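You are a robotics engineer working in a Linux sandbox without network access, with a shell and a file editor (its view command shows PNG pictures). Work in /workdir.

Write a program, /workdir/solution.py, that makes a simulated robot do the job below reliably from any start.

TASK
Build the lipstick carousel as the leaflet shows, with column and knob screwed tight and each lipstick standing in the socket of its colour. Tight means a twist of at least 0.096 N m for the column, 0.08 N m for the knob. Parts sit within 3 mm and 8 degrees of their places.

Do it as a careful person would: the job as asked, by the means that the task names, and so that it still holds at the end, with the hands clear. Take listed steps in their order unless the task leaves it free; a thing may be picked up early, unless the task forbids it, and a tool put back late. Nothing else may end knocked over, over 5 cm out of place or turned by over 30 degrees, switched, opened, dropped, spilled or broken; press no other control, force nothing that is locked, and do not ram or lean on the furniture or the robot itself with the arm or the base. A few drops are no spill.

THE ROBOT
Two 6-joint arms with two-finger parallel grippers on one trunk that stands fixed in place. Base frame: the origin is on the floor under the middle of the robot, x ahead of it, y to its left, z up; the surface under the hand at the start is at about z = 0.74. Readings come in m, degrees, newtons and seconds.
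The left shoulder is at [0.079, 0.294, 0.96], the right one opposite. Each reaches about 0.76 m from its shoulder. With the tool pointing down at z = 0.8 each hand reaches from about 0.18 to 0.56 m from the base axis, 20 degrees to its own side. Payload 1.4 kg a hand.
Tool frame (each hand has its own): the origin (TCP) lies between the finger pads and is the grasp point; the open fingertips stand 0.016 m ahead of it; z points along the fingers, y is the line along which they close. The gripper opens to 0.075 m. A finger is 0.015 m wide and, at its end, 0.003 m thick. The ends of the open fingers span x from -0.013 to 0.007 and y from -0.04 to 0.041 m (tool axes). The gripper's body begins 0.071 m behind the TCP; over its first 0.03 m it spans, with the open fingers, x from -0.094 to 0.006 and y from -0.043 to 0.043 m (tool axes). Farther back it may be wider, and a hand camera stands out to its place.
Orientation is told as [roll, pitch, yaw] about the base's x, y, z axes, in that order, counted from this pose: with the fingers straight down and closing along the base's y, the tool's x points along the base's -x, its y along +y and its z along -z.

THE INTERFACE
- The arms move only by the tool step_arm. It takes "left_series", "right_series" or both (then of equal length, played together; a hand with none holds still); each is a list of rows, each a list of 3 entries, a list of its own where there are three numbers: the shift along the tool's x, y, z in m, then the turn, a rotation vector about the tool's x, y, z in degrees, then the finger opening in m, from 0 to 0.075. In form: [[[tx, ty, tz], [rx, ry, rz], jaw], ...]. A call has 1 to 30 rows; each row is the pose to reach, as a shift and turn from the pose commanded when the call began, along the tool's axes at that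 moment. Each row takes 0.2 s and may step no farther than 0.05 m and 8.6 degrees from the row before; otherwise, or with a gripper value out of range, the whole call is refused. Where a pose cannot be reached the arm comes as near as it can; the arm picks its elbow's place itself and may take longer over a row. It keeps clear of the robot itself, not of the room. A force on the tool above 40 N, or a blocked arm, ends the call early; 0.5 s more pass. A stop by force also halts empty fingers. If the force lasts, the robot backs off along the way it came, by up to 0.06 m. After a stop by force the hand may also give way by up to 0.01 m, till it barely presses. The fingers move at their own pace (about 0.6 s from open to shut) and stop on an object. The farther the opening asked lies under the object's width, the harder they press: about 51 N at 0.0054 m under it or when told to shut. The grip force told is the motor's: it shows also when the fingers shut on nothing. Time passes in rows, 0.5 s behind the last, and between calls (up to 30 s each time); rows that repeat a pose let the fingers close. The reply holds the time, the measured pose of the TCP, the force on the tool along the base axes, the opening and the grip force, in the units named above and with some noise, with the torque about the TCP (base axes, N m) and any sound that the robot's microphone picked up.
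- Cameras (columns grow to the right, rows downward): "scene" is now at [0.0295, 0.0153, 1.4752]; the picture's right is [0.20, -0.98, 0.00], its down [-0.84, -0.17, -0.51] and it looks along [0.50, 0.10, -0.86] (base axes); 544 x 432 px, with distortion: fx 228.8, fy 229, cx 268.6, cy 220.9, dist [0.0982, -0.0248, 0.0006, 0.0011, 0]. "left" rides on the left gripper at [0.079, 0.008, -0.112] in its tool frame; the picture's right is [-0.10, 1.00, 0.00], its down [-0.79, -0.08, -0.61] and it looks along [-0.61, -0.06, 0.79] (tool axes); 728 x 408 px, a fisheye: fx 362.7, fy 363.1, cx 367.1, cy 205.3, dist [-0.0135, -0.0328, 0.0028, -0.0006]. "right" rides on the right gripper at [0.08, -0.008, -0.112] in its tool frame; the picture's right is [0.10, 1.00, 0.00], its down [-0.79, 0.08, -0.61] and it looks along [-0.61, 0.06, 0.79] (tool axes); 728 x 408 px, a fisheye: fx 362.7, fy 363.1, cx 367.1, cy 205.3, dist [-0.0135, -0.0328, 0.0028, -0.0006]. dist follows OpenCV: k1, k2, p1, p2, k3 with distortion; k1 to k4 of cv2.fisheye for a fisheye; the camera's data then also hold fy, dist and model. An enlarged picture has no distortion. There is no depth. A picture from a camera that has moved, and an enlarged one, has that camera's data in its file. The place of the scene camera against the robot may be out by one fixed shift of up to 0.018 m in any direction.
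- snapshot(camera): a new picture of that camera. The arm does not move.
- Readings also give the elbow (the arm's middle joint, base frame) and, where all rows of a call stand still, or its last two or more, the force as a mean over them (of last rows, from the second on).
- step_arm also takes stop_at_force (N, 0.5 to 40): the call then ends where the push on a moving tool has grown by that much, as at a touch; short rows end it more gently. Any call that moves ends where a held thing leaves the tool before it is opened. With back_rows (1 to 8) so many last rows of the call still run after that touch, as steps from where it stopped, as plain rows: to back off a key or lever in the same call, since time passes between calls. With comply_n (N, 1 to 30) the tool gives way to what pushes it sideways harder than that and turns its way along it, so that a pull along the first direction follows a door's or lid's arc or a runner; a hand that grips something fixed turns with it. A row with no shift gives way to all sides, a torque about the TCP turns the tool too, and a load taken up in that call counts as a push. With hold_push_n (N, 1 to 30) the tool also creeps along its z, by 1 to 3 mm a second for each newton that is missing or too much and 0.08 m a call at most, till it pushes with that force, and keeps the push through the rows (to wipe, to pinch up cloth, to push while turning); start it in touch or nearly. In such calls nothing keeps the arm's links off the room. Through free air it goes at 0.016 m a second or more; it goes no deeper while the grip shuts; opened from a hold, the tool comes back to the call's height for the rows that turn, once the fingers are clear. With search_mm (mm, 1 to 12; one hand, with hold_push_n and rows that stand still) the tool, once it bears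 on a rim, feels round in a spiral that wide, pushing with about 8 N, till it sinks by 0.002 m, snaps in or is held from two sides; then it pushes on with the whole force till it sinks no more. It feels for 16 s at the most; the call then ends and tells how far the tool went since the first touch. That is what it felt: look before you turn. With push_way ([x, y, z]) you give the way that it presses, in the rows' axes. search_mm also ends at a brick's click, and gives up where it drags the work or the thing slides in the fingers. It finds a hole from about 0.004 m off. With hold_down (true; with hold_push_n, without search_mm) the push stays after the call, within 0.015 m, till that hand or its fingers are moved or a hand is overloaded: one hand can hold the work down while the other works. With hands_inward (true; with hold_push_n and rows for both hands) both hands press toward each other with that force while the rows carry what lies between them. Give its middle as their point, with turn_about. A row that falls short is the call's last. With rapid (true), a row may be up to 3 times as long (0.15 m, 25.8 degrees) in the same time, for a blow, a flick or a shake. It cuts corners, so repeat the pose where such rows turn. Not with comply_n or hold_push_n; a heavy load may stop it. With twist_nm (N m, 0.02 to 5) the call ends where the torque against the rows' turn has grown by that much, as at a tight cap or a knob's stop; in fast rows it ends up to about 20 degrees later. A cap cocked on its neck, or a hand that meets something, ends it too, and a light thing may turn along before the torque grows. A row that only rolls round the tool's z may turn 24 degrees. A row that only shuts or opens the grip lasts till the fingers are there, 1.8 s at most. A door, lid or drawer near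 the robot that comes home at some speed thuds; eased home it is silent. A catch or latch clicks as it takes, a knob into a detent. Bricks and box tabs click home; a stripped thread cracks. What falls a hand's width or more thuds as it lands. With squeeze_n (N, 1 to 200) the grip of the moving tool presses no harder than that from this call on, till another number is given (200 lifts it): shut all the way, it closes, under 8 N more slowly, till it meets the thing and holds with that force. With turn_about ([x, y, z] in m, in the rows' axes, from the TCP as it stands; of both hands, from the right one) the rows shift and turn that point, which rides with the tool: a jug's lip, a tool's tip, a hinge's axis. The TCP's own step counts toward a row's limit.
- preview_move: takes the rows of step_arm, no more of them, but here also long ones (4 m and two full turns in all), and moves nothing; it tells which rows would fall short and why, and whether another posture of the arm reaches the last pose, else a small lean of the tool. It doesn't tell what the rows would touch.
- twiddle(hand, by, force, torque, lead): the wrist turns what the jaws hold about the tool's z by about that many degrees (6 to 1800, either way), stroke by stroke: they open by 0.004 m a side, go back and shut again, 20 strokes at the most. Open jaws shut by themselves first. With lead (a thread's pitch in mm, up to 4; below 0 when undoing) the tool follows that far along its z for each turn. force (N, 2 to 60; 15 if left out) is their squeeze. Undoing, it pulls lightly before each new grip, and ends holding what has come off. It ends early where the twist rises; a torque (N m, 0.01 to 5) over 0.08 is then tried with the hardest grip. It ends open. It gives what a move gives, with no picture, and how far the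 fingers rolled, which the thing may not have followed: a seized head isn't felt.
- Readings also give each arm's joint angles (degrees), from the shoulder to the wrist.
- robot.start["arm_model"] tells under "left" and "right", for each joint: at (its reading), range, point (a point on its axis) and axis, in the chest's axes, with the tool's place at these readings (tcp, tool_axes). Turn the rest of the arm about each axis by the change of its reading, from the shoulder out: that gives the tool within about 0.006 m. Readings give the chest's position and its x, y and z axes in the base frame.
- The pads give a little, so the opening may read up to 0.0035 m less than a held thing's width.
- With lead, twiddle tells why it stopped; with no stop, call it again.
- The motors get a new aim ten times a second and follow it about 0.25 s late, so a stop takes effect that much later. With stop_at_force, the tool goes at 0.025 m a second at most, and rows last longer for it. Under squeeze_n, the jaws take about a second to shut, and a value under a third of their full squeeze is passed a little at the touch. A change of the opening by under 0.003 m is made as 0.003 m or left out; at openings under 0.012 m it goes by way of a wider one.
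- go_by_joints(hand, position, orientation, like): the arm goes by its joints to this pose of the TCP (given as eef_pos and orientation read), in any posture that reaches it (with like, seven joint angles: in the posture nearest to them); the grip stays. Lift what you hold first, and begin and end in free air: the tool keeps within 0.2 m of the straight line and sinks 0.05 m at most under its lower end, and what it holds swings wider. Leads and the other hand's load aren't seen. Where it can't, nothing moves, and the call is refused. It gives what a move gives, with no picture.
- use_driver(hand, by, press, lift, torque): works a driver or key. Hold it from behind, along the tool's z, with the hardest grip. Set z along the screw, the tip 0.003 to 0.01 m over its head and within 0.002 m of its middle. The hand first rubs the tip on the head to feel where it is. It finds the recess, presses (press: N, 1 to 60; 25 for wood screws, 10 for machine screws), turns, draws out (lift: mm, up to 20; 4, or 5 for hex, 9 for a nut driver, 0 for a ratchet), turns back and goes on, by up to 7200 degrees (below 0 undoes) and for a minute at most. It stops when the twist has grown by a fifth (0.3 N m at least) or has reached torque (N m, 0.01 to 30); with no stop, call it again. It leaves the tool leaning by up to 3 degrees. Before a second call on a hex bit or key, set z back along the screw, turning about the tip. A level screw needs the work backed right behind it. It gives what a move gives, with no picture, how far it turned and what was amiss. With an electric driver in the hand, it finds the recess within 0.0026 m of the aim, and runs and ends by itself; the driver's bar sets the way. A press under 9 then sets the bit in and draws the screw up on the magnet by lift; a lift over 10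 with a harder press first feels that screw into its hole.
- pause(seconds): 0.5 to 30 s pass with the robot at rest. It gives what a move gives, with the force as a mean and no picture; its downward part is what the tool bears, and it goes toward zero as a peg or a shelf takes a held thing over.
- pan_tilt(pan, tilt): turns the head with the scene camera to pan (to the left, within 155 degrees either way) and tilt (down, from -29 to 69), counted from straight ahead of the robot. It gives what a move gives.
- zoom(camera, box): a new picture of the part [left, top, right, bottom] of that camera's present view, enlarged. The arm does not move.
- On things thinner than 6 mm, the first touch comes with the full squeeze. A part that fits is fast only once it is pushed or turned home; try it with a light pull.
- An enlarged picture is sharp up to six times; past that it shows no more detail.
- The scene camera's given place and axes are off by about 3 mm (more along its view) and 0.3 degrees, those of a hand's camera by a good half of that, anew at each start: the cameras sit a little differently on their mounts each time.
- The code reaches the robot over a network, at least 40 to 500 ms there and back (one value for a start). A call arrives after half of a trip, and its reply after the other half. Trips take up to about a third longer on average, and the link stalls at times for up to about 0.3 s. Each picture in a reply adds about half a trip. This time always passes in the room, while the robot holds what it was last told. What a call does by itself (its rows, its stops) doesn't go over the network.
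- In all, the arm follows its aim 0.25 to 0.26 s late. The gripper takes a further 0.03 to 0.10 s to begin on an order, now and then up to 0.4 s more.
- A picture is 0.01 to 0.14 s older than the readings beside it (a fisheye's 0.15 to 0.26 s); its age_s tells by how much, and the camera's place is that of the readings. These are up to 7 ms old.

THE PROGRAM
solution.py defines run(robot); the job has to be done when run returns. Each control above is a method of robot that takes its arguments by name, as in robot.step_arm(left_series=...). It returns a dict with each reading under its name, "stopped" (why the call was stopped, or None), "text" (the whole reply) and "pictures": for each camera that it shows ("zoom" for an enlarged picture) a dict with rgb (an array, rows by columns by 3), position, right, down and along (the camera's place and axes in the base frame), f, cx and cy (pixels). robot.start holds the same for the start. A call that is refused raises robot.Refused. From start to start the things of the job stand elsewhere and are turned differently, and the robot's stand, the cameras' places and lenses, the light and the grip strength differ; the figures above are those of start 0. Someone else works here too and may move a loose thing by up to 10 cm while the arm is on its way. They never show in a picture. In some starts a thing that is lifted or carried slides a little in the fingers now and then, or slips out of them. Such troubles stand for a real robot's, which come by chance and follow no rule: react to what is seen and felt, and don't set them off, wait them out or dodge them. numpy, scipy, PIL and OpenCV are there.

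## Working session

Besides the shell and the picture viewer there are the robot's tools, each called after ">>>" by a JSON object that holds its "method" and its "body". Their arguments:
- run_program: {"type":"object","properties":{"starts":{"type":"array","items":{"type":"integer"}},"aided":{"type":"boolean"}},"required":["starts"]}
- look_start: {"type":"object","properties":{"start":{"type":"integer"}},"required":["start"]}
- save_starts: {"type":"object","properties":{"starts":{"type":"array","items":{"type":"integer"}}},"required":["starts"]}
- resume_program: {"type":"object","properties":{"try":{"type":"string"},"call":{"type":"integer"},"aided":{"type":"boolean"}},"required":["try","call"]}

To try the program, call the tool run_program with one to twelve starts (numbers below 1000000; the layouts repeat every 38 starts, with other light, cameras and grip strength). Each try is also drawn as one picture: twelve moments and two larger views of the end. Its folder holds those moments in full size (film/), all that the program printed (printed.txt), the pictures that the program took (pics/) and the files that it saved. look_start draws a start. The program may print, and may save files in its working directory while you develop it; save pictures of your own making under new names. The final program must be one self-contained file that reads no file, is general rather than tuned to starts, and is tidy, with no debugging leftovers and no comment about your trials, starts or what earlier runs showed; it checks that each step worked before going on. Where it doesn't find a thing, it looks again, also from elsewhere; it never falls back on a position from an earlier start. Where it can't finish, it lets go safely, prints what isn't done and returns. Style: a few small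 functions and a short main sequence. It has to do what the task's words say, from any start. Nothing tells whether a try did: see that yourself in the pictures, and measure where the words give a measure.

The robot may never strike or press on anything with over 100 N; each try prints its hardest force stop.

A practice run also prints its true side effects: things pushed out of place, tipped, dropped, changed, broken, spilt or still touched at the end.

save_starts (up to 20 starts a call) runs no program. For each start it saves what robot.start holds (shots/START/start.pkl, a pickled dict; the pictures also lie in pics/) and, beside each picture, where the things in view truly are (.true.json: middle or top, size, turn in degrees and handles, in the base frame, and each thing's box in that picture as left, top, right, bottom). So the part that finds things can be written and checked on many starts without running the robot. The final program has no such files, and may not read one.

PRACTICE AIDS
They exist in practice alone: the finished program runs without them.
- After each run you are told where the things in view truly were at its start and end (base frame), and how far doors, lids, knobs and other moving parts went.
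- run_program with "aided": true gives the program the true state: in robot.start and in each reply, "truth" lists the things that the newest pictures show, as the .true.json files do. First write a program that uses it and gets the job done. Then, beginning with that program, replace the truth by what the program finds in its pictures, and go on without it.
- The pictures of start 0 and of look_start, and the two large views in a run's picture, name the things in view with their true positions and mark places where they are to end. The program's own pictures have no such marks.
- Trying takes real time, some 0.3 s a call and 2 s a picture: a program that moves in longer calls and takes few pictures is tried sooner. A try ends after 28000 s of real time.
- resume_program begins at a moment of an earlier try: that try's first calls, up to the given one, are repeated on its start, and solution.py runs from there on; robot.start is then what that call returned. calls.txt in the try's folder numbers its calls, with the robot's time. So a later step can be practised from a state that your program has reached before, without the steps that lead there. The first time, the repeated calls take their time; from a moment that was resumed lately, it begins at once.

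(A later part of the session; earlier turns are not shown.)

```bash
cd /workdir; cat src/70_handling.py; cat tools/t_31.py
```

```text
# ---------------------------------------------------------------- taking, putting and screwing

SQUEEZE = 40
FIRM = 0.15


def pinch(arm, squeeze):
    """Shuts the fingers, and checks that they have stopped at the width expected."""
    arm.jaws(0, squeeze_n=squeeze)
    if not -min(3.5 * MM, 0.7 * arm.span) < arm.width - arm.span < 3 * MM:
        raise Trouble("the fingers did not find the part")


def lift(bench, arm):
    """Lifts what the hand has just pinched, well clear of the post; a divider is first righted in its slot."""
    held = arm.held
    if arm.part.kind is DIVIDER and held[2, 2] > np.cos(10 * DEG):
        held = frame(Z, carry(held, 5 * MM * Z), held[:3, 0]) @ shift(z=-5 * MM)
    on_post = norm((held - bench.part(FOOT).pose)[:2, 3]) < 15 * MM and held[2, 3] < 0.12
    tool, lifted = held @ arm.grip, shift(z=LIFT * (2 if on_post else 1)) @ held @ arm.grip
    arm.drive([*between(arm.tool, tool, 2 * MM, 2 * DEG), *between(tool, lifted, 8 * MM)])


def approach(bench, arm, part, grip):
    """Looks at a part from close by, and brings the fingers up to it. From then on it may be anywhere."""
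    arm.opening = arm.span + SPARE
    bench.travel(arm, part.pose @ grip @ BACK)
    see_part(bench, part, [bench.look(arm)], 1.5 * MM)
    if arm.miss(part.pose @ grip @ BACK) > 9 * MM or bench.parts_that_are("lost"):
        raise Trouble("things have moved")
    part.state = "lost"
    arm.move(part.pose @ grip @ shift(z=-22 * MM), 10 * MM)


def drag_nearer(bench, part):
    """Drags the lower tier by its rim to where its hub can be reached. Returns whether there was a way."""
    pull = part.kind is LOWER_TIER and part.flat and best_pull(bench, part)
    if pull:
        arm, way = pull
        arm.span = 0
        approach(bench, arm, part, way[0])
        for tool in part.pose @ np.array([way[0], *way, way[-2], way[-2] @ BACK]):
            arm.move(tool, 6 * MM)
        part.pose = part.pose @ way[-2] @ inv(way[0])
    return bool(pull)


def take(bench, part, move, deeper=0.0):
    """Pinches a part and lifts it; the other hand lets go of it if it has it."""
    arm, arm.span, part.pose = move.arm, move.grip["width"], move.start
    approach(bench, arm, part, move.grip["tool"])
    grip = move.grip["tool"] @ shift(z=deeper)
    arm.move(part.pose @ grip, 6 * MM, touch=deeper > 0)
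    if not deeper and arm.miss(part.pose @ grip) > 1.2 * MM:
        arm.move(part.pose @ grip)
    pinch(arm, SQUEEZE)
    off = gap(HERE, inv(part.pose @ grip) @ arm.tool)
    arm.grip = grip @ pose(off[:3] * Y, off[3:] * (X + Z))
    arm.part, arm.source, part.state = part, arm.tool, "held"
    if bench.other(arm).part:
        let_go(bench.other(arm))
    lift(bench, arm)


def touch_down(arm, tool, drops):
    """Lowers the tool step by step from a pose till it falls behind. Returns how far it has sunk."""
    for drop in drops:
        arm.drive([shift(z=-drop) @ tool], touch=True)
        sunk = (tool - arm.tool)[2, 3]
        if sunk < drop - 2.2 * MM:
            break
    return sunk


def feel_in(arm, mouth, depth, ways):
    """Dabs the held part on and round the mouth of its seat, given as a pose of the tool, till it
    slips in. ways are the two level directions in which to try.

    A shallow seat is told from its rim by first touching down beside it.
    """
    beside = pose(at=6.5 * MM * unit(np.cross(Z, (mouth - arm.shoulder)[:3, 3])) * (depth < 7 * MM)) @ mouth
    for height in (11, 7.5, 4):
        arm.move(shift(z=height * MM) @ beside, 6 * MM)
    rim = touch_down(arm, beside, np.arange(1.5, 9, 1.5) * MM) if depth < 7 * MM else 0
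    row = np.arange(-10, 1)
    stir = 1.8 * MM * np.sin(2 * np.pi * row[:, None] / [5, 7])
    sunk = rim + np.interp(row, [-10, -8, 0], [-4.5, -1, 3]) * MM
    for aside in np.vstack([[0, 0], 1.5 * MM * circle(5)[[0, 2, 4, 1, 3], :2], 3 * MM * circle(3)[:, :2]]):
        lifted = shift(z=3 * MM) @ arm.tool
        arm.drive([lifted, *pose(at=(aside + stir) @ ways - np.outer(sunk, Z)) @ mouth], rest=0, touch=True)
        drops = rim + np.arange(4.5 * MM, min(depth + 3.5 * MM, 8 * MM), 3 * MM)
        if touch_down(arm, pose(at=aside @ ways) @ mouth, drops) > rim + min(0.55 * depth, 5 * MM):
            off = (arm.tool - mouth)[:3, 3] @ ways.T @ ways - rim * Z
            arm.grip = inv(pose(at=-off) @ arm.held) @ arm.tool
            return True
    return False


def slip_in(arm, goal, depth):
    """Starts a round part into its seat from straight above."""
    return feel_in(arm, shift(z=depth) @ goal @ arm.grip, depth, np.array([X, Y]))


def tip_in(arm, goal, depth):
    """Sets one corner of the held divider into its slot, draws it to the slot's end and rights it."""
    def tipped(end, inward, sunk, angle, aside=0.0):
        corner = shift(end * (25 - inward) * MM, aside, depth - sunk * MM)
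        return goal @ corner @ spin(Y, end * angle * DEG) @ shift(-end * 25 * MM) @ arm.grip

    ends = np.array([-1, 1])
    end = ends[np.argmax(np.minimum(arm.reach(tipped(ends, 5, 0, 10)), 3 * DEG) + ends * arm.grip[0, 3] / 10)]
    if not feel_in(arm, tipped(end, 5, 0, 10), depth, np.array([goal[:3, 1], 0 * Y])):
        return False
    row = np.arange(-21, 1)
    inward, angle = np.interp(row, [-21, -17, -4, 0], [5, -3, -3, 0]), np.interp(row, [-16, -4], [10, 0])
    arm.drive(tipped(end, inward, 6, angle, 1.2 * MM * np.sin(2 * np.pi * row / 5)), rest=0, touch=True)
    return touch_down(arm, tipped(end, 0, 0, 0), [6 * MM, 8.5 * MM]) > 5.5 * MM


def let_go(arm):
    """Lets a part come to rest between the barely opened fingers, then draws the hand back."""
    width, arm.part = arm.width + 1 * MM, None
    arm.jaws(width + 3 * MM, rest=5)
    arm.jaws(width + SPARE)
    arm.move(arm.tool @ BACK, 10 * MM)


def enter(bench, arm, seat, goal):
    """Lines the held part up over a seat and starts it in. Returns the place, and the arms that look on."""
    def above():
        return shift(z=seat.rise) @ goal @ arm.grip

    for attempt in range(6):
        if arm.miss(above()) > 4 * MM:
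            bench.travel(arm, above())
        views = bench.watch(arm, seat.rise) + [bench.look(arm)]
        if attempt and arm.part.kind in TIGHT and carousel_hangs(bench, views, seat.rise):
            return goal, [view.arm for view in views]
        follow_carousel(bench, views)
        see_grip(bench, arm, views)
        goal, lost = seat.nearest(goal), bench.parts_that_are("lost")
        find_lost(bench)
        if lost or attempt % 2:
            bench.park(bench.other(arm))
            views = views[-1:]
        if lost or arm.miss(above()) > 5 * MM:
            goal = best_place(bench, arm, seat, goal)
            if goal is None:
                break
        if not lost and arm.miss(above()) < 9 * MM:
            if not seat.depth:
                arm.move(shift(z=8 * MM) @ goal @ arm.grip, 6 * MM)
            if not seat.depth or (tip_in if arm.part.kind is DIVIDER else slip_in)(arm, goal, seat.depth):
                return goal, [view.arm for view in views]
            arm.move(above(), 6 * MM)
    raise Trouble(f"the {arm.part.kind.name} does not go in")


def put(bench, arm, seat, goal):
    """Brings the held part into a seat, lets go of it and sees where it has come to rest."""
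    part = arm.part
    goal, lookers = enter(bench, arm, seat, goal)
    arm.move(goal @ arm.grip, 4 * MM, touch=True)
    part.state, part.pose, part.flat = "loose", goal, not seat.depth
    let_go(arm)
    views = [bench.look(looker) for looker in lookers]
    if seat.depth and len(views) == 1:
        views.append(bench.look_at(part.middle, None, 0.22, views))
    follow_carousel(bench, views)
    part.pose = seat.nearest(goal)
    if see_part(bench, part, views, 0.7 * MM, 0) < 0.6:
        part.pose = seat.nearest(goal)
        see_part(bench, part, views + [bench.look_at(part.middle, None, 0.22, views)], 0.7 * MM)


def put_back(bench, arm):
    """Lets go of the held part over the place where it was taken, as low as it will go."""
    tools = shift(z=np.arange(0.1, -0.25, -1 * MM)) @ arm.source
    tool = tools[np.argmax(room_for(arm.balls(), tools, bench.things()) < 0)]
    bench.travel(arm, shift(z=LIFT) @ tool)
    arm.move(tool, 6 * MM)
    arm.part.state, arm.part.pose = "lost", arm.held
    let_go(arm)


def set_down(bench, arm):
    """Puts a held divider back in the rack, or else the held part on a free spot, from as low as can be."""
    part, arm.span = arm.part, arm.width + 1 * MM
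    if room_for(part.kind.skin, arm.held, bench.things()) < 10 * MM:
        lift(bench, arm)
    if part.kind is DIVIDER:
        rack = free_slots(bench, part, GROUND, shift(*np.transpose(RACK) * MM), 12 * MM)
        goal = best_place(bench, arm, rack)
        with contextlib.suppress(Trouble):
            if goal is not None:
                return put(bench, arm, rack, goal)
    if not arm.holds():
        raise Trouble(f"the {part.kind.name} has not been set down")
    spots = np.reshape([part.kind.alike(T) for T in stations(bench, part)], (-1, 4, 4))
    for drop in (0, 4, 10, 20, 40):
        goal = best_place(bench, arm, Seat(GROUND, shift(z=drop * MM) @ spots))
        if goal is not None:
            return put(bench, arm, Seat(GROUND, part.kind.alike(goal)), goal)
    return put_back(bench, arm)


def turn(arm, way, squeeze, press):
    """Pinches at the first of these poses, turns through them pressing down, and goes back open.

    Returns the twist that the part put up at the end.
    """
    arm.settle(way[0], 1.5 * MM)
    pinch(arm, squeeze)
    sunk = np.minimum(np.arange(1, len(way) + 1) * 1.5 * MM, press)
    arm.drive(shift(z=-sunk) @ way, rest=0, touch=True)
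    loaded = arm.twist
    arm.jaws(arm.span + SPARE)
    twist = loaded - arm.twist
    arm.drive(way[::-1])
    return twist


def wind_down(arm, part, way, rows):
    """Turns a part by so many rows of a way, with a grip that slips at the thread's end."""
    while rows > 0:
        steps = min(len(way) - 1, max(int(rows), 4))
        turn(arm, part.pose @ way[:steps + 1], 15, 2 * MM)
        sunk = min(PITCH * steps / ROWS_A_TURN, part.pose[2, 3] - TIGHT[part.kind])
        part.pose, rows = shift(z=-sunk) @ part.pose, rows - steps


def screw(bench, part):
    """Turns a part down its thread, then firmly till it is tight."""
    arm, arm.span, way = best_stroke(bench, part)
    arm.opening = arm.span + SPARE
    bench.travel(arm, part.pose @ way[0] @ BACK)
    follow_carousel(bench, [bench.look(arm)])
    rows = ROWS_A_TURN * (part.pose[2, 3] - TIGHT[part.kind]) / PITCH
    for squeeze in (40, 40, 45, 50, 55):
        wind_down(arm, part, way, rows + ROWS_A_TURN / 6)
        twist, rows = turn(arm, part.pose @ between(way[0], way[2], 1, 1.5 * DEG), squeeze, 4 * MM), ROWS_A_TURN / 4
        if twist > FIRM:
            break
    arm.move(arm.tool @ BACK, 10 * MM)
    views = [bench.look(arm)]
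    follow_carousel(bench, views)
    doubt = spread(0.3 * DEG, [0.5 * MM, 0.5 * MM, 3 * MM])
    fit = Fit(part.kind.shape, part.pose, doubt, views, bench.things(part), slop=0.25 * MM)
    proud = fit.pose[2, 3] - TIGHT[part.kind]
    if twist < FIRM or proud > 3 * MM:
        part.pose = shift(z=max(proud, 0)) @ part.pose
        raise Trouble(f"the {part.kind.name} is not tight")
from off import *
b=restore(Dummy(),'/workdir/runs/055_start31/cp_109.pkl'); p=b.part(LOWER_TIER); a=b.arms[0]
print(tilt(HOOK['tool'][0]),HOOK['tool'][0][:3,2])
for s in range(25,70,10): print(s,[round(room_for(gripper_balls(SPARE),spin(Z,s*DEG)@HOOK['tool'][0]@shift(z=-k*MM),[(p.kind.shape,HERE)])/MM,1) for k in (0,10,22)],[round(room_for(gripper_balls(SPARE),spin(Z,s*DEG)@shift(k*MM)@HOOK['tool'][0],[(p.kind.shape,HERE)])/MM,1) for k in (4,8,12)])
arm,way=best_pull(b,p); T=p.pose@way
print(arm.side,len(way),r1(T[[0,-1],:3,3]/MM),r1(arm.reach(T)/DEG),r1(arm.room(T,b.things(p),gripper_balls(SPARE))/MM))
p.pose=p.pose@way[-2]@inv(way[0]); print(r1(p.pose[:3,3]/MM))
m=best_move(b,p,seat_for(b,p),takeable(b,p)); print(m and (m.merit,tilt(m.start@m.grip['tool']),m.arm.reach((m.start@m.grip['tool'])[None])/DEG))
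```

```bash
cd /workdir; cat src/80_main.py; cat src/65_search.py
```

```text
# ---------------------------------------------------------------- the job

def bring(bench, part, move, seat=None):
    """Carries out a move to a seat, or else to a station. Returns whether there was a move."""
    if move:
        take(bench, part, move)
        put(bench, move.arm, seat or Seat(GROUND, part.kind.alike(move.goal)), move.goal)
    return bool(move)


def hand_over(bench, divider, seat):
    """Brings a fallen divider into a seat by way of both hands. Returns whether there was a way."""
    first, second = best_handover(bench, divider, seat) or (None, None)
    if first:
        giver = first.arm
        take(bench, divider, first, 4 * MM)
        bench.travel(giver, first.goal @ giver.grip)
        see_grip(bench, giver, [bench.look(giver)])
        divider.flat = False
        bring(bench, divider, second._replace(start=giver.held @ inv(first.goal) @ second.start), seat)
    return bool(first)


def advance(bench, part):
    """Brings a part into its seat, or to a station for a new grip. Returns whether there was a way."""
    seat, grips = seat_for(bench, part), takeable(bench, part)
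    move = best_move(bench, part, seat, grips)
    if part.kind is DIVIDER:
        return bring(bench, part, move, seat) or hand_over(bench, part, seat)
    detour = (not move or move.merit < -DETOUR - 0.5) and best_detour(bench, part, seat, grips)
    if detour and (not move or detour.merit > move.merit):
        return bring(bench, part, detour)
    return bring(bench, part, move, seat)


def move_aside(bench, part):
    """Brings a part to a station from which it can get to its seat. Returns whether there was a way."""
    if part.kind is DIVIDER:
        return False
    return bring(bench, part, best_detour(bench, part, seat_for(bench, part), takeable(bench, part)))


def make_room(bench, parts):
    """Moves newly found parts aside, other than these, that would be in the carousel's way."""
    for part in bench.parts:
        if part.new and part.state == "loose" and part not in parts and part.kind not in (RING, LOWER_TIER, DIVIDER):
            if in_the_way(bench, part):
                move_aside(bench, part)
            part.new = False


def unseated(bench, parts):
    """Those of the parts that are not in their seats; the others count as built in from now on."""
    for part in parts:
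        if part.state == "loose" and seat_for(bench, part).has(part):
            place = seat_for(bench, part).nearest(part.pose)
            part.state, part.pose = "built", frame(Z, place[:3, 3], part.pose[:3, 0])
    return [part for part in parts if part.state != "built"]


def build_in(bench, *parts):
    """Brings parts into their seats, in any order; a part that hinders them is moved aside."""
    for _ in range(7 * len(parts)):
        find_lost(bench)
        make_room(bench, parts)
        left = unseated(bench, parts)
        loose = [part for part in left if part.state == "loose"]
        if not left:
            return
        hinder = [other for other in bench.parts_that_are("loose")
                  if any(0 < norm(other.middle - part.middle) < part.kind.size + other.kind.size for part in loose)]
        if not any(step(bench, part) for step, some in ((advance, loose), (move_aside, hinder), (drag_nearer, loose))
                   for part in some):
            break
    for part in bench.parts_that_are("loose"):
        part.state = "lost" if part in parts else "loose"
    raise Trouble(f"the {left[0].kind.name} is {'out of reach' if loose else 'not to be found'}")


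def check(bench, *parts):
    """Looks at the carousel from all round, and puts back those of the parts that have left their seats."""
    views = []
    for _ in range(3):
        views.append(bench.look_at(np.mean([part.middle for part in parts], 0), None, 0.25, views))
    follow_carousel(bench, views)
    for part in parts:
        if part.state == "built":
            with contextlib.suppress(Trouble):
                see_part(bench, part, views, 0.7 * MM, 0.5)
            unseated(bench, [part])
    build_in(bench, *parts)


def free_hands(bench):
    """Empties both hands; a part that has left the fingers is lost."""
    for arm in bench.arms:
        if arm.part:
            arm.part.state, arm.part.pose, arm.part.flat = "held" if arm.holds() else "lost", arm.held, False
        if arm.opening == 0 and not (arm.part and arm.holds()):
            let_go(arm)
    for arm in bench.arms:
        if arm.part:
            set_down(bench, arm)


def insist(bench, step, *parts):
    """Does a step; after trouble it frees the hands, finds what is lost and tries again."""
    for attempts_left in range(7 + 2 * len(parts), -1, -1):
        try:
            free_hands(bench)
            find_lost(bench)
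            return step(bench, *parts)
        except bench.mishaps:
            if not attempts_left:
                raise
            for part in bench.parts_that_are("missing"):
                part.state = "lost" if part in parts and part.misses < 4 else "missing"


def steps_for(bench):
    """The leaflet's steps in their order."""
    ring, lower, upper, column, knob = map(bench.part, (RING, LOWER_TIER, UPPER_TIER, COLUMN, KNOB))
    dividers, lipsticks = bench.parts[:4], list(map(bench.part, LIPSTICKS))
    return [(build_in, ring), (build_in, lower), (build_in, *dividers), (check, *dividers),
            (build_in, column), (screw, column), (build_in, upper), (build_in, knob), (screw, knob),
            (read_collars,), (build_in, *lipsticks), (check, *lipsticks)]


def run(robot):
    """Works through the leaflet, and ends with both hands empty and clear."""
    bench = Bench(robot)
    steps = steps_for(bench)
    try:
        bench.find_own_place()
        while steps:
            insist(bench, *steps[0])
            steps.pop(0)
    except bench.mishaps as trouble:
        left = [f"{step.__name__.replace('_', ' ')} {part.kind.name}"
                for step, *parts in steps if step in (build_in, screw) for part in parts
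                if step is screw or part.state != "built"]
        print(f"Stopped because {trouble}. Not done: {', '.join(left) or 'the last check'}.")
    for order in (1, -1, 1):
        with contextlib.suppress(*bench.mishaps):
            free_hands(bench)
            for arm in bench.arms[::order]:
                bench.park(arm)
# ---------------------------------------------------------------- keeping track of the parts

TABLE_SPACE = np.array([(-0.23, -0.54, TABLE), (0.33, 0.54, 0.076)])
SURVEY = np.array([(-0.12, 0), (-0.12, 0.18), (-0.12, 0.36), (0.12, 0.36), (0.12, 0.18)])


def survey(bench, scatter):
    """Looks over the whole table, and finds the leaflet."""
    bench.views = []
    for arm, side in zip(bench.arms[::-1], (-1, 1)):
        for x, y in SURVEY + RANDOM.uniform(-scatter, scatter, SURVEY.shape):
            with contextlib.suppress(Trouble):
                bench.look_at([x if abs(y) > 0.1 else side * x, side * y, 0], [arm], 0.29 + scatter / 2)
    leaflet = find_leaflet(bench.views) if bench.leaflet is UNKNOWN_LEAFLET else None
    if leaflet is not None:
        bench.leaflet = LEAFLET, leaflet


def space_round(place, reach):
    return np.clip(place + np.outer([-1, 1], [reach, reach, 1]), TABLE_SPACE[0], TABLE_SPACE[1] + 0.11 * Z)


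def best_fit(bench, part, hull):
    """Where the recent views show a part best. It is sought first where it was, in its seat and in the rack."""
    kind, hiders = part.kind, bench.things()
    slots = [shift(x * MM, y * MM) for x, y in RACK if kind is DIVIDER]
    slots = [T for T in slots if clearance(carry(T, [[0, 0, 0.04]]), hiders) > 5 * MM]
    usual = [(T, True, [(kind.shape, U) for U in slots if U is not T], 0) for T in slots]
    if part.pose is not None:
        seat = seat_for(bench, part).nearest(part.pose)
        usual[:0] = [(T, flat, [], 0.7) for T, flat in ((part.pose, part.flat), (seat, False))
                     if norm((T - part.pose)[:2, 3]) < 50 * MM]
    for T, flat, neighbours, least in usual:
        fit = fit_part(kind, [(lean, flat) for lean in T @ kind.leans], bench.views, hiders + neighbours)
        if fit and fit.sure and fit.share > least:
            return fit
    return find_part(kind, hull, bench.views, hiders)


def closer_fit(bench, part, T):
    """The best fit near a pose after one more look at it, from close by."""
    middle = (T @ part.kind.middle)[:3, 3]
    bench.look_at(middle, None, 0.22, best_views(bench.views, part.kind, T))
    return best_fit(bench, part, Hull(bench.views, *space_round(middle, 0.04 + part.kind.size), bench.things()))


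def search(bench, space, bold=False):
    """Finds lost parts in a space from the recent views, with closer looks at those in doubt.

    A bold search in the end makes do with a likely place.
    """
    hull = Hull(bench.views, *space, bench.things())
    for looks in (0, 3):
        for part in bench.parts_that_are("lost"):
            fit = best_fit(bench, part, hull)
            for _ in range(looks):
                if fit and not fit.sure and (fit.share > 0.2 or fit.colour > 0.5):
                    with contextlib.suppress(Trouble):
                        fit = closer_fit(bench, part, fit.pose)
            if fit and (fit.sure or fit.likely and bold and looks):
                for other in bench.parts_that_are("loose"):
                    if room_for(part.kind.skin, fit.pose, [(other.kind.shape, other.pose)]) < -3 * MM:
                        other.state = "lost"
                part.state, part.pose, part.flat, part.new = "loose", fit.pose, fit.flat, True
                hull.clear([(part.kind.shape, part.pose)])


def search_round(bench, part):
    """Looks for a part round where it was last, and sees to the parts that it may have moved there."""
    bench.views, place = [], part.middle * [1, 1, 0]
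    for _ in range(3):
        bench.look_at(place, None, 0.3, bench.views)
    search(bench, space_round(place, 0.13 + part.kind.size))
    for other in bench.parts_that_are("loose") if part.state == "loose" else ():
        if other is not part and norm(other.middle - part.middle) < 0.04 + part.kind.size + other.kind.size:
            with contextlib.suppress(Trouble):
                see_part(bench, other, best_views(bench.views, other.kind, other.pose), 1.5 * MM)


def find_lost(bench):
    """Looks for the lost parts: first round where they were last, then all over the table."""
    sought = []
    for part in bench.parts * 2:
        if part.state == "lost" and part.pose is not None and part not in sought:
            sought.append(part)
            with contextlib.suppress(Trouble):
                search_round(bench, part)
    for bold in (False, True):
        if bench.parts_that_are("lost"):
            survey(bench, bold * 50 * MM)
            search(bench, TABLE_SPACE, bold)
    for part in bench.parts_that_are("lost"):
        part.state, part.misses = "missing", part.misses + 1


def see_part(bench, part, views, doubt, least=0.42):
    """Corrects a loose part's pose by views. Returns the share of its edges that they bear out.

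    One view alone is not trusted to find a part that has moved, unless that lies flat.
    """
    if not views:
        return 0
    kind, hiders, slop = part.kind, bench.hiders(part), slop_for(views)
    near, far = (kind.doubt(part.pose, move, part.flat) for move in (doubt, 7 * MM))
    fit = max((Fit(kind.shape, T, near, views, hiders, 4 * MM, slop=slop) for T in part.pose @ kind.leans),
              key=lambda fit: fit.merit)
    if fit.share < (0.6 if part.flat else 0.45) and (part.flat or len(views) > 1):
        fit = track(kind, fit.pose, near, far, views, hiders)
    if fit.share < least:
        part.state = "lost"
        raise Trouble(f"the {kind.name} is not where it should be")
    part.state, part.pose = "loose", fit.pose
    return fit.share


def see_grip(bench, arm, views):
    """Corrects the grip by views of the held part, which may have turned and slid in the fingers."""
    tool, held = arm.tool, arm.held
    to_part = repivot((held - tool)[:3, 3])
    near, far = (to_part @ spread([stiff, turn, stiff], [move, move / 8, move], tool[:3, :3]) @ to_part.T
                 for stiff, turn, move in ((0.7 * DEG, 1.5 * DEG, 0.8 * MM), (0.3 * DEG, 8 * DEG, 4 * MM)))
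    enough, gain = (0.95, 0.04) if len(views) > 1 else (0.5, 0.15)
    fit = track(arm.part.kind, held, near + spread(0, 0.4 * MM), far, views, bench.things(), enough, gain)
    arm.grip = inv(fit.pose) @ tool


def top_plate(bench):
    plates = [part for part in bench.parts_that_are("built") if part.kind in (FOOT, LOWER_TIER, UPPER_TIER)]
    return max(plates, key=lambda part: part.middle[2])


def carousel_hangs(bench, views, height):
    """Whether views show the carousel lifted by this height, as on a part that has caught its thread."""
    plate = top_plate(bench)
    stands, hangs = (Fit(plate.kind.shape, shift(z=up) @ plate.pose, spread(1 * DEG, 3 * MM), views, slop=0.35 * MM)
                     for up in (0, height - 2 * MM))
    return hangs.share > max(1.6 * stands.share, 0.2)


def follow_carousel(bench, views):
    """Corrects the built parts by views: the foot may slide, and the tiers may turn."""
    plate = top_plate(bench)
    kind, hiders = plate.kind, bench.hiders(plate)
    near, far = (spread([0.15 * DEG, 0.15 * DEG, 2 * DEG], [move, move, height])
                 for move, height in ((1.5 * MM, 0.8 * MM), (8 * MM, 0.1 * MM)))
    fit = track(kind, plate.pose, near, far, views, hiders, 0.65, 0.1)
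    for turned in fit.pose @ kind.twins[3::6] if fit.share < 0.75 else ():
        other = Fit(kind.shape, turned, near, views, hiders, 4 * MM, slop=slop_for(views))
        if other.merit > fit.merit + 10 + 0.05 * fit.total:
            fit = other
    if fit.share < 0.25 and fit.total > 150 * len(views):
        raise Trouble("the carousel is not where it should be")
    if fit.share < 0.35 or fit.count < 45:
        return False
    change = frame(Z, [*fit.pose[:2, 3], plate.pose[2, 3]], fit.pose[:3, 0]) @ inv(plate.pose)
    level, slide = plate.pose[2, 3], pose(at=(change @ plate.pose - plate.pose)[:3, 3])
    for part in bench.parts_that_are("built"):
        part.pose = (change if part.pose[2, 3] >= level else slide) @ part.pose
    return True


def read_collars(bench):
    """Finds out from the colours of the collars which socket each lipstick belongs in."""
    tier, views, match = bench.part(UPPER_TIER), [], np.zeros((5, 5))
    for _ in range(5):
        view = bench.look_at(tier.middle, None, 0.2, views)
        views.append(view)
        if follow_carousel(bench, [view]):
            for socket, collar in enumerate(carry(tier.pose, COLLARS.reshape(-1, 3)).reshape(COLLARS.shape)):
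                shown = view.shows(collar) & in_sight(view.place[:3, 3], collar + 1 * MM * Z, bench.things(tier))
                pixels = view.project(collar)[shown]
                match[socket] += [view.pick(view.likeness(kind.colour), pixels).sum() / len(collar)
                                  for kind in LIPSTICKS]
        sockets = linear_sum_assignment(-np.log(match.T + 0.01))[1]
        plain = (match.argmax(1)[sockets] == range(5)) & (match[sockets, range(5)] > 0.3)
        if len(views) > 1 and plain.sum() >= 4:
            bench.sockets = dict(zip(LIPSTICKS, SOCKETS[sockets] * MM))
            return
    raise Trouble("the colours of the collars are not plain")
```

```bash
cd /workdir; cat src/10_geometry.py; cat src/25_parts.py; cat src/40_gripper.py
```

```text
"""Builds the lipstick carousel: ring, lower tier, dividers, column, upper tier, knob, lipsticks.

All places are 4x4 poses in the board's frame: the origin is where the post's axis meets the
board's top, x points away from the robot, z up. Lengths are in metres, angles in radians.
"""
import collections
import contextlib
import functools

import cv2
import numpy as np
from scipy import ndimage
from scipy.optimize import linear_sum_assignment
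from scipy.sparse.csgraph import dijkstra
from scipy.spatial.distance import cdist
from scipy.spatial.transform import Rotation

MM = 0.001
DEG = np.pi / 180
X, Y, Z = np.eye(3)
HERE = np.eye(4)
RANDOM = np.random.default_rng(0)
inv = np.linalg.inv
norm = np.linalg.norm


# ---------------------------------------------------------------- poses

def unit(v):
    return v / (norm(v, axis=-1, keepdims=True) + 1e-12)


def pose(turn=(0, 0, 0), at=(0, 0, 0)):
    """Poses from rotation vectors and places; stacks are allowed."""
    turn, at = np.broadcast_arrays(np.asarray(turn, float), np.asarray(at, float))
    T = np.tile(np.eye(4), turn.shape[:-1] + (1, 1))
    T[..., :3, :3] = Rotation.from_rotvec(turn.reshape(-1, 3).copy()).as_matrix().reshape(turn.shape + (3,))
    T[..., :3, 3] = at
    return T


def shift(x=0.0, y=0.0, z=0.0):
    return pose(at=np.stack(np.broadcast_arrays(x, y, z), -1))


def spin(axis, angle):
    return pose(np.multiply.outer(angle, axis))


def frame(z, at, x=X):
    """The pose at a place with this z axis and its x axis as near to the given one as may be."""
    z = unit(np.asarray(z, float))
    y = np.cross(z, x)
    y = unit(y if norm(y) > 1e-3 else np.cross(z, Y + Z / 2))
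    T = pose(at=at)
    T[:3, :3] = np.column_stack([np.cross(y, z), y, z])
    return T


def carry(T, points):
    """Points moved by a pose, or by each pose of a stack."""
    points = np.asarray(points, float)
    at = T[..., :3, 3] if points.ndim == 1 else T[..., None, :3, 3]
    return points @ np.swapaxes(T[..., :3, :3], -1, -2) + at


def nudge(T, twist):
    """A pose turned about its own origin by twist[:3] and shifted by twist[3:], in outer axes."""
    twist = np.asarray(twist, float)
    out = pose(twist[..., :3]) @ T
    out[..., :3, 3] = T[..., :3, 3] + twist[..., 3:]
    return out


def gap(A, B):
    """The twist that nudges A onto B."""
    turn = B[..., :3, :3] @ np.swapaxes(A[..., :3, :3], -1, -2)
    turn = Rotation.from_matrix(turn.reshape(-1, 3, 3)).as_rotvec().reshape(turn.shape[:-1])
    return np.concatenate([turn, B[..., :3, 3] - A[..., :3, 3]], -1)


def between(A, B, step, turn=6 * DEG, fewest=1):
    """Poses on the straight way from A to B, at most a step or a turn apart; B is the last."""
    twist = gap(A, B)
    count = int(np.ceil(max(norm(twist[:3]) / turn, norm(twist[3:]) / step, fewest, 1)))
    return nudge(A, np.outer(np.arange(1, count + 1) / count, twist))


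def spread(turn, move, axes=np.eye(3)):
    """The covariance of a twist, from standard deviations about and along the given axes."""
    both = np.kron(np.eye(2), axes)
    return both @ np.diag(np.r_[np.ones(3) * turn, np.ones(3) * move] ** 2) @ both.T


def repivot(offset):
    """Maps a twist about one point to the same motion told about a point this much farther on."""
    A = np.eye(6)
    A[3:, :3] = np.cross(offset, np.eye(3))
    return A


def grid(*axes):
    """All combinations of the given values, one in each row."""
    return np.stack(np.meshgrid(*axes, indexing="ij"), -1).reshape(-1, len(axes))


def circle(count):
    turn = np.arange(count) * 2 * np.pi / count
    return np.column_stack([np.cos(turn), np.sin(turn), 0 * turn])


def shortest_way(cost):
    """The nodes of the cheapest way from node 0 to node 1, or None."""
    length, before = dijkstra(cost, indices=1, return_predecessors=True)
    if np.isinf(length[0]):
        return None
    way = [0]
    while way[-1] != 1:
        way.append(before[way[-1]])
    return way


class Trouble(Exception):
    """A step did not work out."""
# ---------------------------------------------------------------- the kit, in millimetres

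TABLE = -12 * MM
HOLDERS = [(66, -108), (66, -160), (66, -212), (8, -108), (8, -160)]
PEGS = [(-62, -108), (-62, -190)]
RACK = [(48, 88), (48, 118), (48, 148), (48, 178)]


def make_board():
    """The board with its holders, pegs and rack, and the rim of the foot where that belongs."""
    s = Shape().box((-99.3, -389.3, -12), (99.3, 389.3, 0))
    for sign in (-1, 1):
        for level, way in ((-1, Z), (-9, -Z)):
            s.flank((sign * 98.6, -385, level), (sign * 98.6, 385, level), 1, "board", [sign * X, way])
            s.flank((-95, sign * 388.5, level), (95, sign * 388.5, level), 1, "board", [sign * Y, way])
    s.rim(59.8, 14, "bright", outline=1).rim(60.1, 13.7, "bright", outline=-1)
    for at in HOLDERS:
        s.tube(14.8, 0, 7.5, 10.8, at).rim(14.8, 7.8, "bright", at).rim(-10.75, 7.9, "bright", at)
    for at in PEGS:
        s.tube(4.5, 0, 8, at=at).rim(4.5, 8.3, "bright", at)
    for x, y in RACK:
        for sign in (-1, 1):
            s.box((x - 20, y + sign * 2, 0), (x + 20, y + sign * 5, 12))
    return s


def beyond_board(x, y):
    return np.maximum(np.abs(x) - 0.1, np.abs(y) - 0.39)


BOARD = make_board()
ROOM = (Shape().box((-235, -600, -200), (600, 600, -12)).box((-900, -800, -200), (800, -585, 900))
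        .box((-900, 565, -200), (800, 800, 900)).box((570, -800, -200), (800, 800, 900)))
STAND = (Shape().box((-80, -422, 795), (167, 422, 860)).tube(35, 850, 1600, at=(-35, 0))
         .tube(45, 850, 975, at=(60, 300)).tube(45, 850, 975, at=(60, -300)))


def make_foot():
    s = Shape().tube(59.8, 0, 13.7).tube(5, 12, 66)
    return s.rim(59.8, 14, "bright", outline=1).rim(60.1, 13.7, "bright", outline=-1)


def make_ring():
    s = Shape().tube(23.9, 0, 7.7, 5.8).rim(-5.6, 7.7, "bright").rim(23.9, 0.2, "any", outline=-1)
    return s.rim(23.9, 7.7, "any", outline=1).rim(23.9, 7.7, "bright", outline=-1)


def make_lower_tier():
    s = Shape().tube(77.5, 0, 5, 5.6).tube(77, 0, 19.6, 74.8).tube(13.8, 0, 29.3, 5.6)
    s.rim(77.2, 19.9, "bright").rim(-74.3, 19.9, "bright").rim(78.1, 2, "bright", outline=-1)
    s.rim(13.9, 29.4, "bright").rim(-5.4, 29.5, "bright")
    for way in circle(4):
        for side in np.outer((-1, 1), np.cross(Z, way)):
            s.box(17.5 * way + 2 * side, 74 * way + 4.8 * side + 14.6 * Z)
            for off, out in ((1.85, -side), (5, side)):
                s.line(22 * way + off * side + 14.9 * Z, 68 * way + off * side + 14.9 * Z, out, "bright")
    return s


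SOCKETS = 42 * circle(5)[:, :2]


def make_upper_tier():
    s = Shape().tube(57.8, 0, 4.5, 5.6).tube(12.3, 0, 23.5, 5.6)
    s.rim(58, 4.7, "bright", outline=1).rim(58, 3.5, "bright", outline=-1)
    s.rim(12.4, 23.6, "any").rim(-5.4, 23.6, "bright")
    for at in SOCKETS:
        s.tube(13.4, 0, 21.3, 10.8, at)
        for side, level in ((1, 21.6), (-1, 19.5)):
            s.rim(13.7, level, "vivid", at, side).rim(-10.2, level, "vivid", at, side)
    return s


def make_divider():
    s = Shape().box((-25, -1.5, 0), (25, 1.5, 60))
    for y in (-1.5, 1.5):
        for sign in (-1, 1):
            s.line((-22, y, 30 + sign * 30), (22, y, 30 + sign * 30), sign * Z + Y * y, "any")
            s.line((sign * 25, y, 3), (sign * 25, y, 57), sign * X + Y * y, "any")
    for x, z in grid([-25, 25], [0, 60]):
        s.line((x, -1, z), (x, 1, z), unit(np.array([x, 0, z - 30])), "rose")
    return s


def make_column():
    s = Shape().bar(12.4, 0, 50, "gold").rim(-5.3, 0, "any")
    return s.tube(5, 0, 86).flank((0, 0, 53), (0, 0, 84), 4.9, "gold").rim(4.8, 85.5, "gold", outline=1)


def make_knob():
    s = Shape().tube(13.3, 11.5, 24.2).tube(6, 0, 27).tube(9.6, 0, 16).dome(13.7, 23.2, 27.4, "gold")
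    s.flank((0, 0, 13), (0, 0, 23), 13.6, "gold").flank((0, 0, 1), (0, 0, 7), 9.8, "gold")
    s.rim(13.7, 11.7, "gold", outline=-1).rim(13.8, 24.8, "any", outline=-1)
    return s.rim(10, 0, "any").rim(-5.45, 0, "any")


def make_lipstick(colour):
    s = Shape().tube(9.7, 0, 72).rim(9.8, 0.5, colour, outline=-1).rim(9.3, 71, colour, outline=1)
    s.flank((0, 0, 2), (0, 0, 18), 9.7, colour).flank((0, 0, 29), (0, 0, 70), 9.55, colour)
    return s.band(10, 19.8, 26.5, colour)


def make_leaflet():
    """The sheet, from the middle of its lower edge, with the wedge that it lies on."""
    s = Shape().box((-8, -211, -200), (297, 211, 0)).line((0, -205, 0), (0, 205, 0), -X, "white")
    for sign in (-1, 1):
        s.line((5, sign * 210, 0), (290, sign * 210, 0), sign * Y, "white")
    return s


LEAFLET = make_leaflet()
SLOPE = shift(z=-6 * MM) @ spin(Y, -60 * DEG)
# ---------------------------------------------------------------- the gripper's shape

OPEN = 75 * MM
# A finger in slices, in millimetres: the tool's z, its x from and to, and its thickness.
FINGER = np.array([(16, -6, 6, 2.7), (-12, -31, 6, 7.5), (-43, -58, 6, 20.5), (-60, -94, 6, 26), (-80, -94, 6, 29)])


def gripper_outlines(opening):
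    """Sets of points in the tool's frame whose convex hulls cover the gripper."""
    outlines = [grid([-94, -40, 8], np.linspace(-45, 45, 7), [-64, -95]) * MM]
    for side in (-1, 1):
        rings = [grid([low, high], [0, thick], [z]) * MM for z, low, high, thick in FINGER]
        rings = [(ring + opening / 2 * Y) * [1, side, 1] for ring in rings]
        outlines += [np.vstack([a, (a + b) / 2, b]) for a, b in zip(rings, rings[1:])]
    return outlines


def gripper_balls(opening):
    """Balls that fill the gripper and its camera, in the tool's frame."""
    balls = []
    for z in (14.5, 9, 3, -4, -12, -21, -31, -42, -54, -66):
        low, high, thick = (np.interp(-z, -FINGER[:, 0], column) for column in FINGER.T[1:])
        for x in np.linspace(low + thick / 2, high - thick / 2, int(2 + (high - low - thick) / (4 + thick / 2))):
            balls += [(x, side * (opening / MM + thick) / 2, z, thick / 2) for side in (-1, 1)]
    wide = max(43, opening / MM / 2 + 30) - 14
    balls += [(x, y, -81, 15) for x, y in grid(np.linspace(-81, -6, 5), np.linspace(-wide, wide, 5))]
    balls += [(x, side * (opening / MM / 2 + 14), z, 8) for x, z in ((-72, -57), (-86, -63)) for side in (-1, 1)]
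    balls += [(-44, 0, z, 33) for z in (-110, -135, -165)]
    balls += [(x, 0, -126, 18) for x in (0, 22, 44, 66)] + [(87, 0, -123, 25)]
    return np.array(balls) * MM


def gripper_corners(opening):
    """The few of those balls that stand out farthest."""
    balls, ways = gripper_balls(opening), unit(grid([-1, -0.3, 0.3, 1], [-0.3, 0.3], [0.3, 1]))
    return balls[np.unique((balls[:, :3] @ ways.T + balls[:, 3:]).argmax(0))]


def hand_view(picture, tool, mount, opening, cast):
    """The view of a hand's camera, with the gripper masked out."""
    view = View(picture, tool @ mount, cast)
    view.mask([carry(tool, points) for points in gripper_outlines(opening)], int(2 + picture["f"] / 150), 1)
    view.fence = np.r_[tool[:3, 0], tool[:3, 0] @ tool[:3, 3] + 7 * MM]
    return view


def true_mount(pictures, mount):
    """The camera's place on the gripper, corrected by the outline of the wide open fingers."""
    outline = Shape()
    for side in (-1, 1):
        for start, end, out in (((6, 40.4, 13), (6, 44.4, -9), Y), ((6, 46.7, -16), (6, 58.8, -45), Y),
                                ((-9, 37.2, 12), (-50, 39.65, -34), -Y), ((4, 37.7, 16), (-4, 37.6, 16), -Y)):
            outline.line(np.multiply(start, (1, side, 1)), np.multiply(end, (1, side, 1)), side * out, "dark")
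    views = [View(picture, mount) for picture in pictures]
    fit = Fit(outline, np.eye(4), spread(0.17 * DEG, 2 * MM), views, reach=4 * MM)
    return inv(fit.pose) @ mount if fit.share > 0.5 else mount
```

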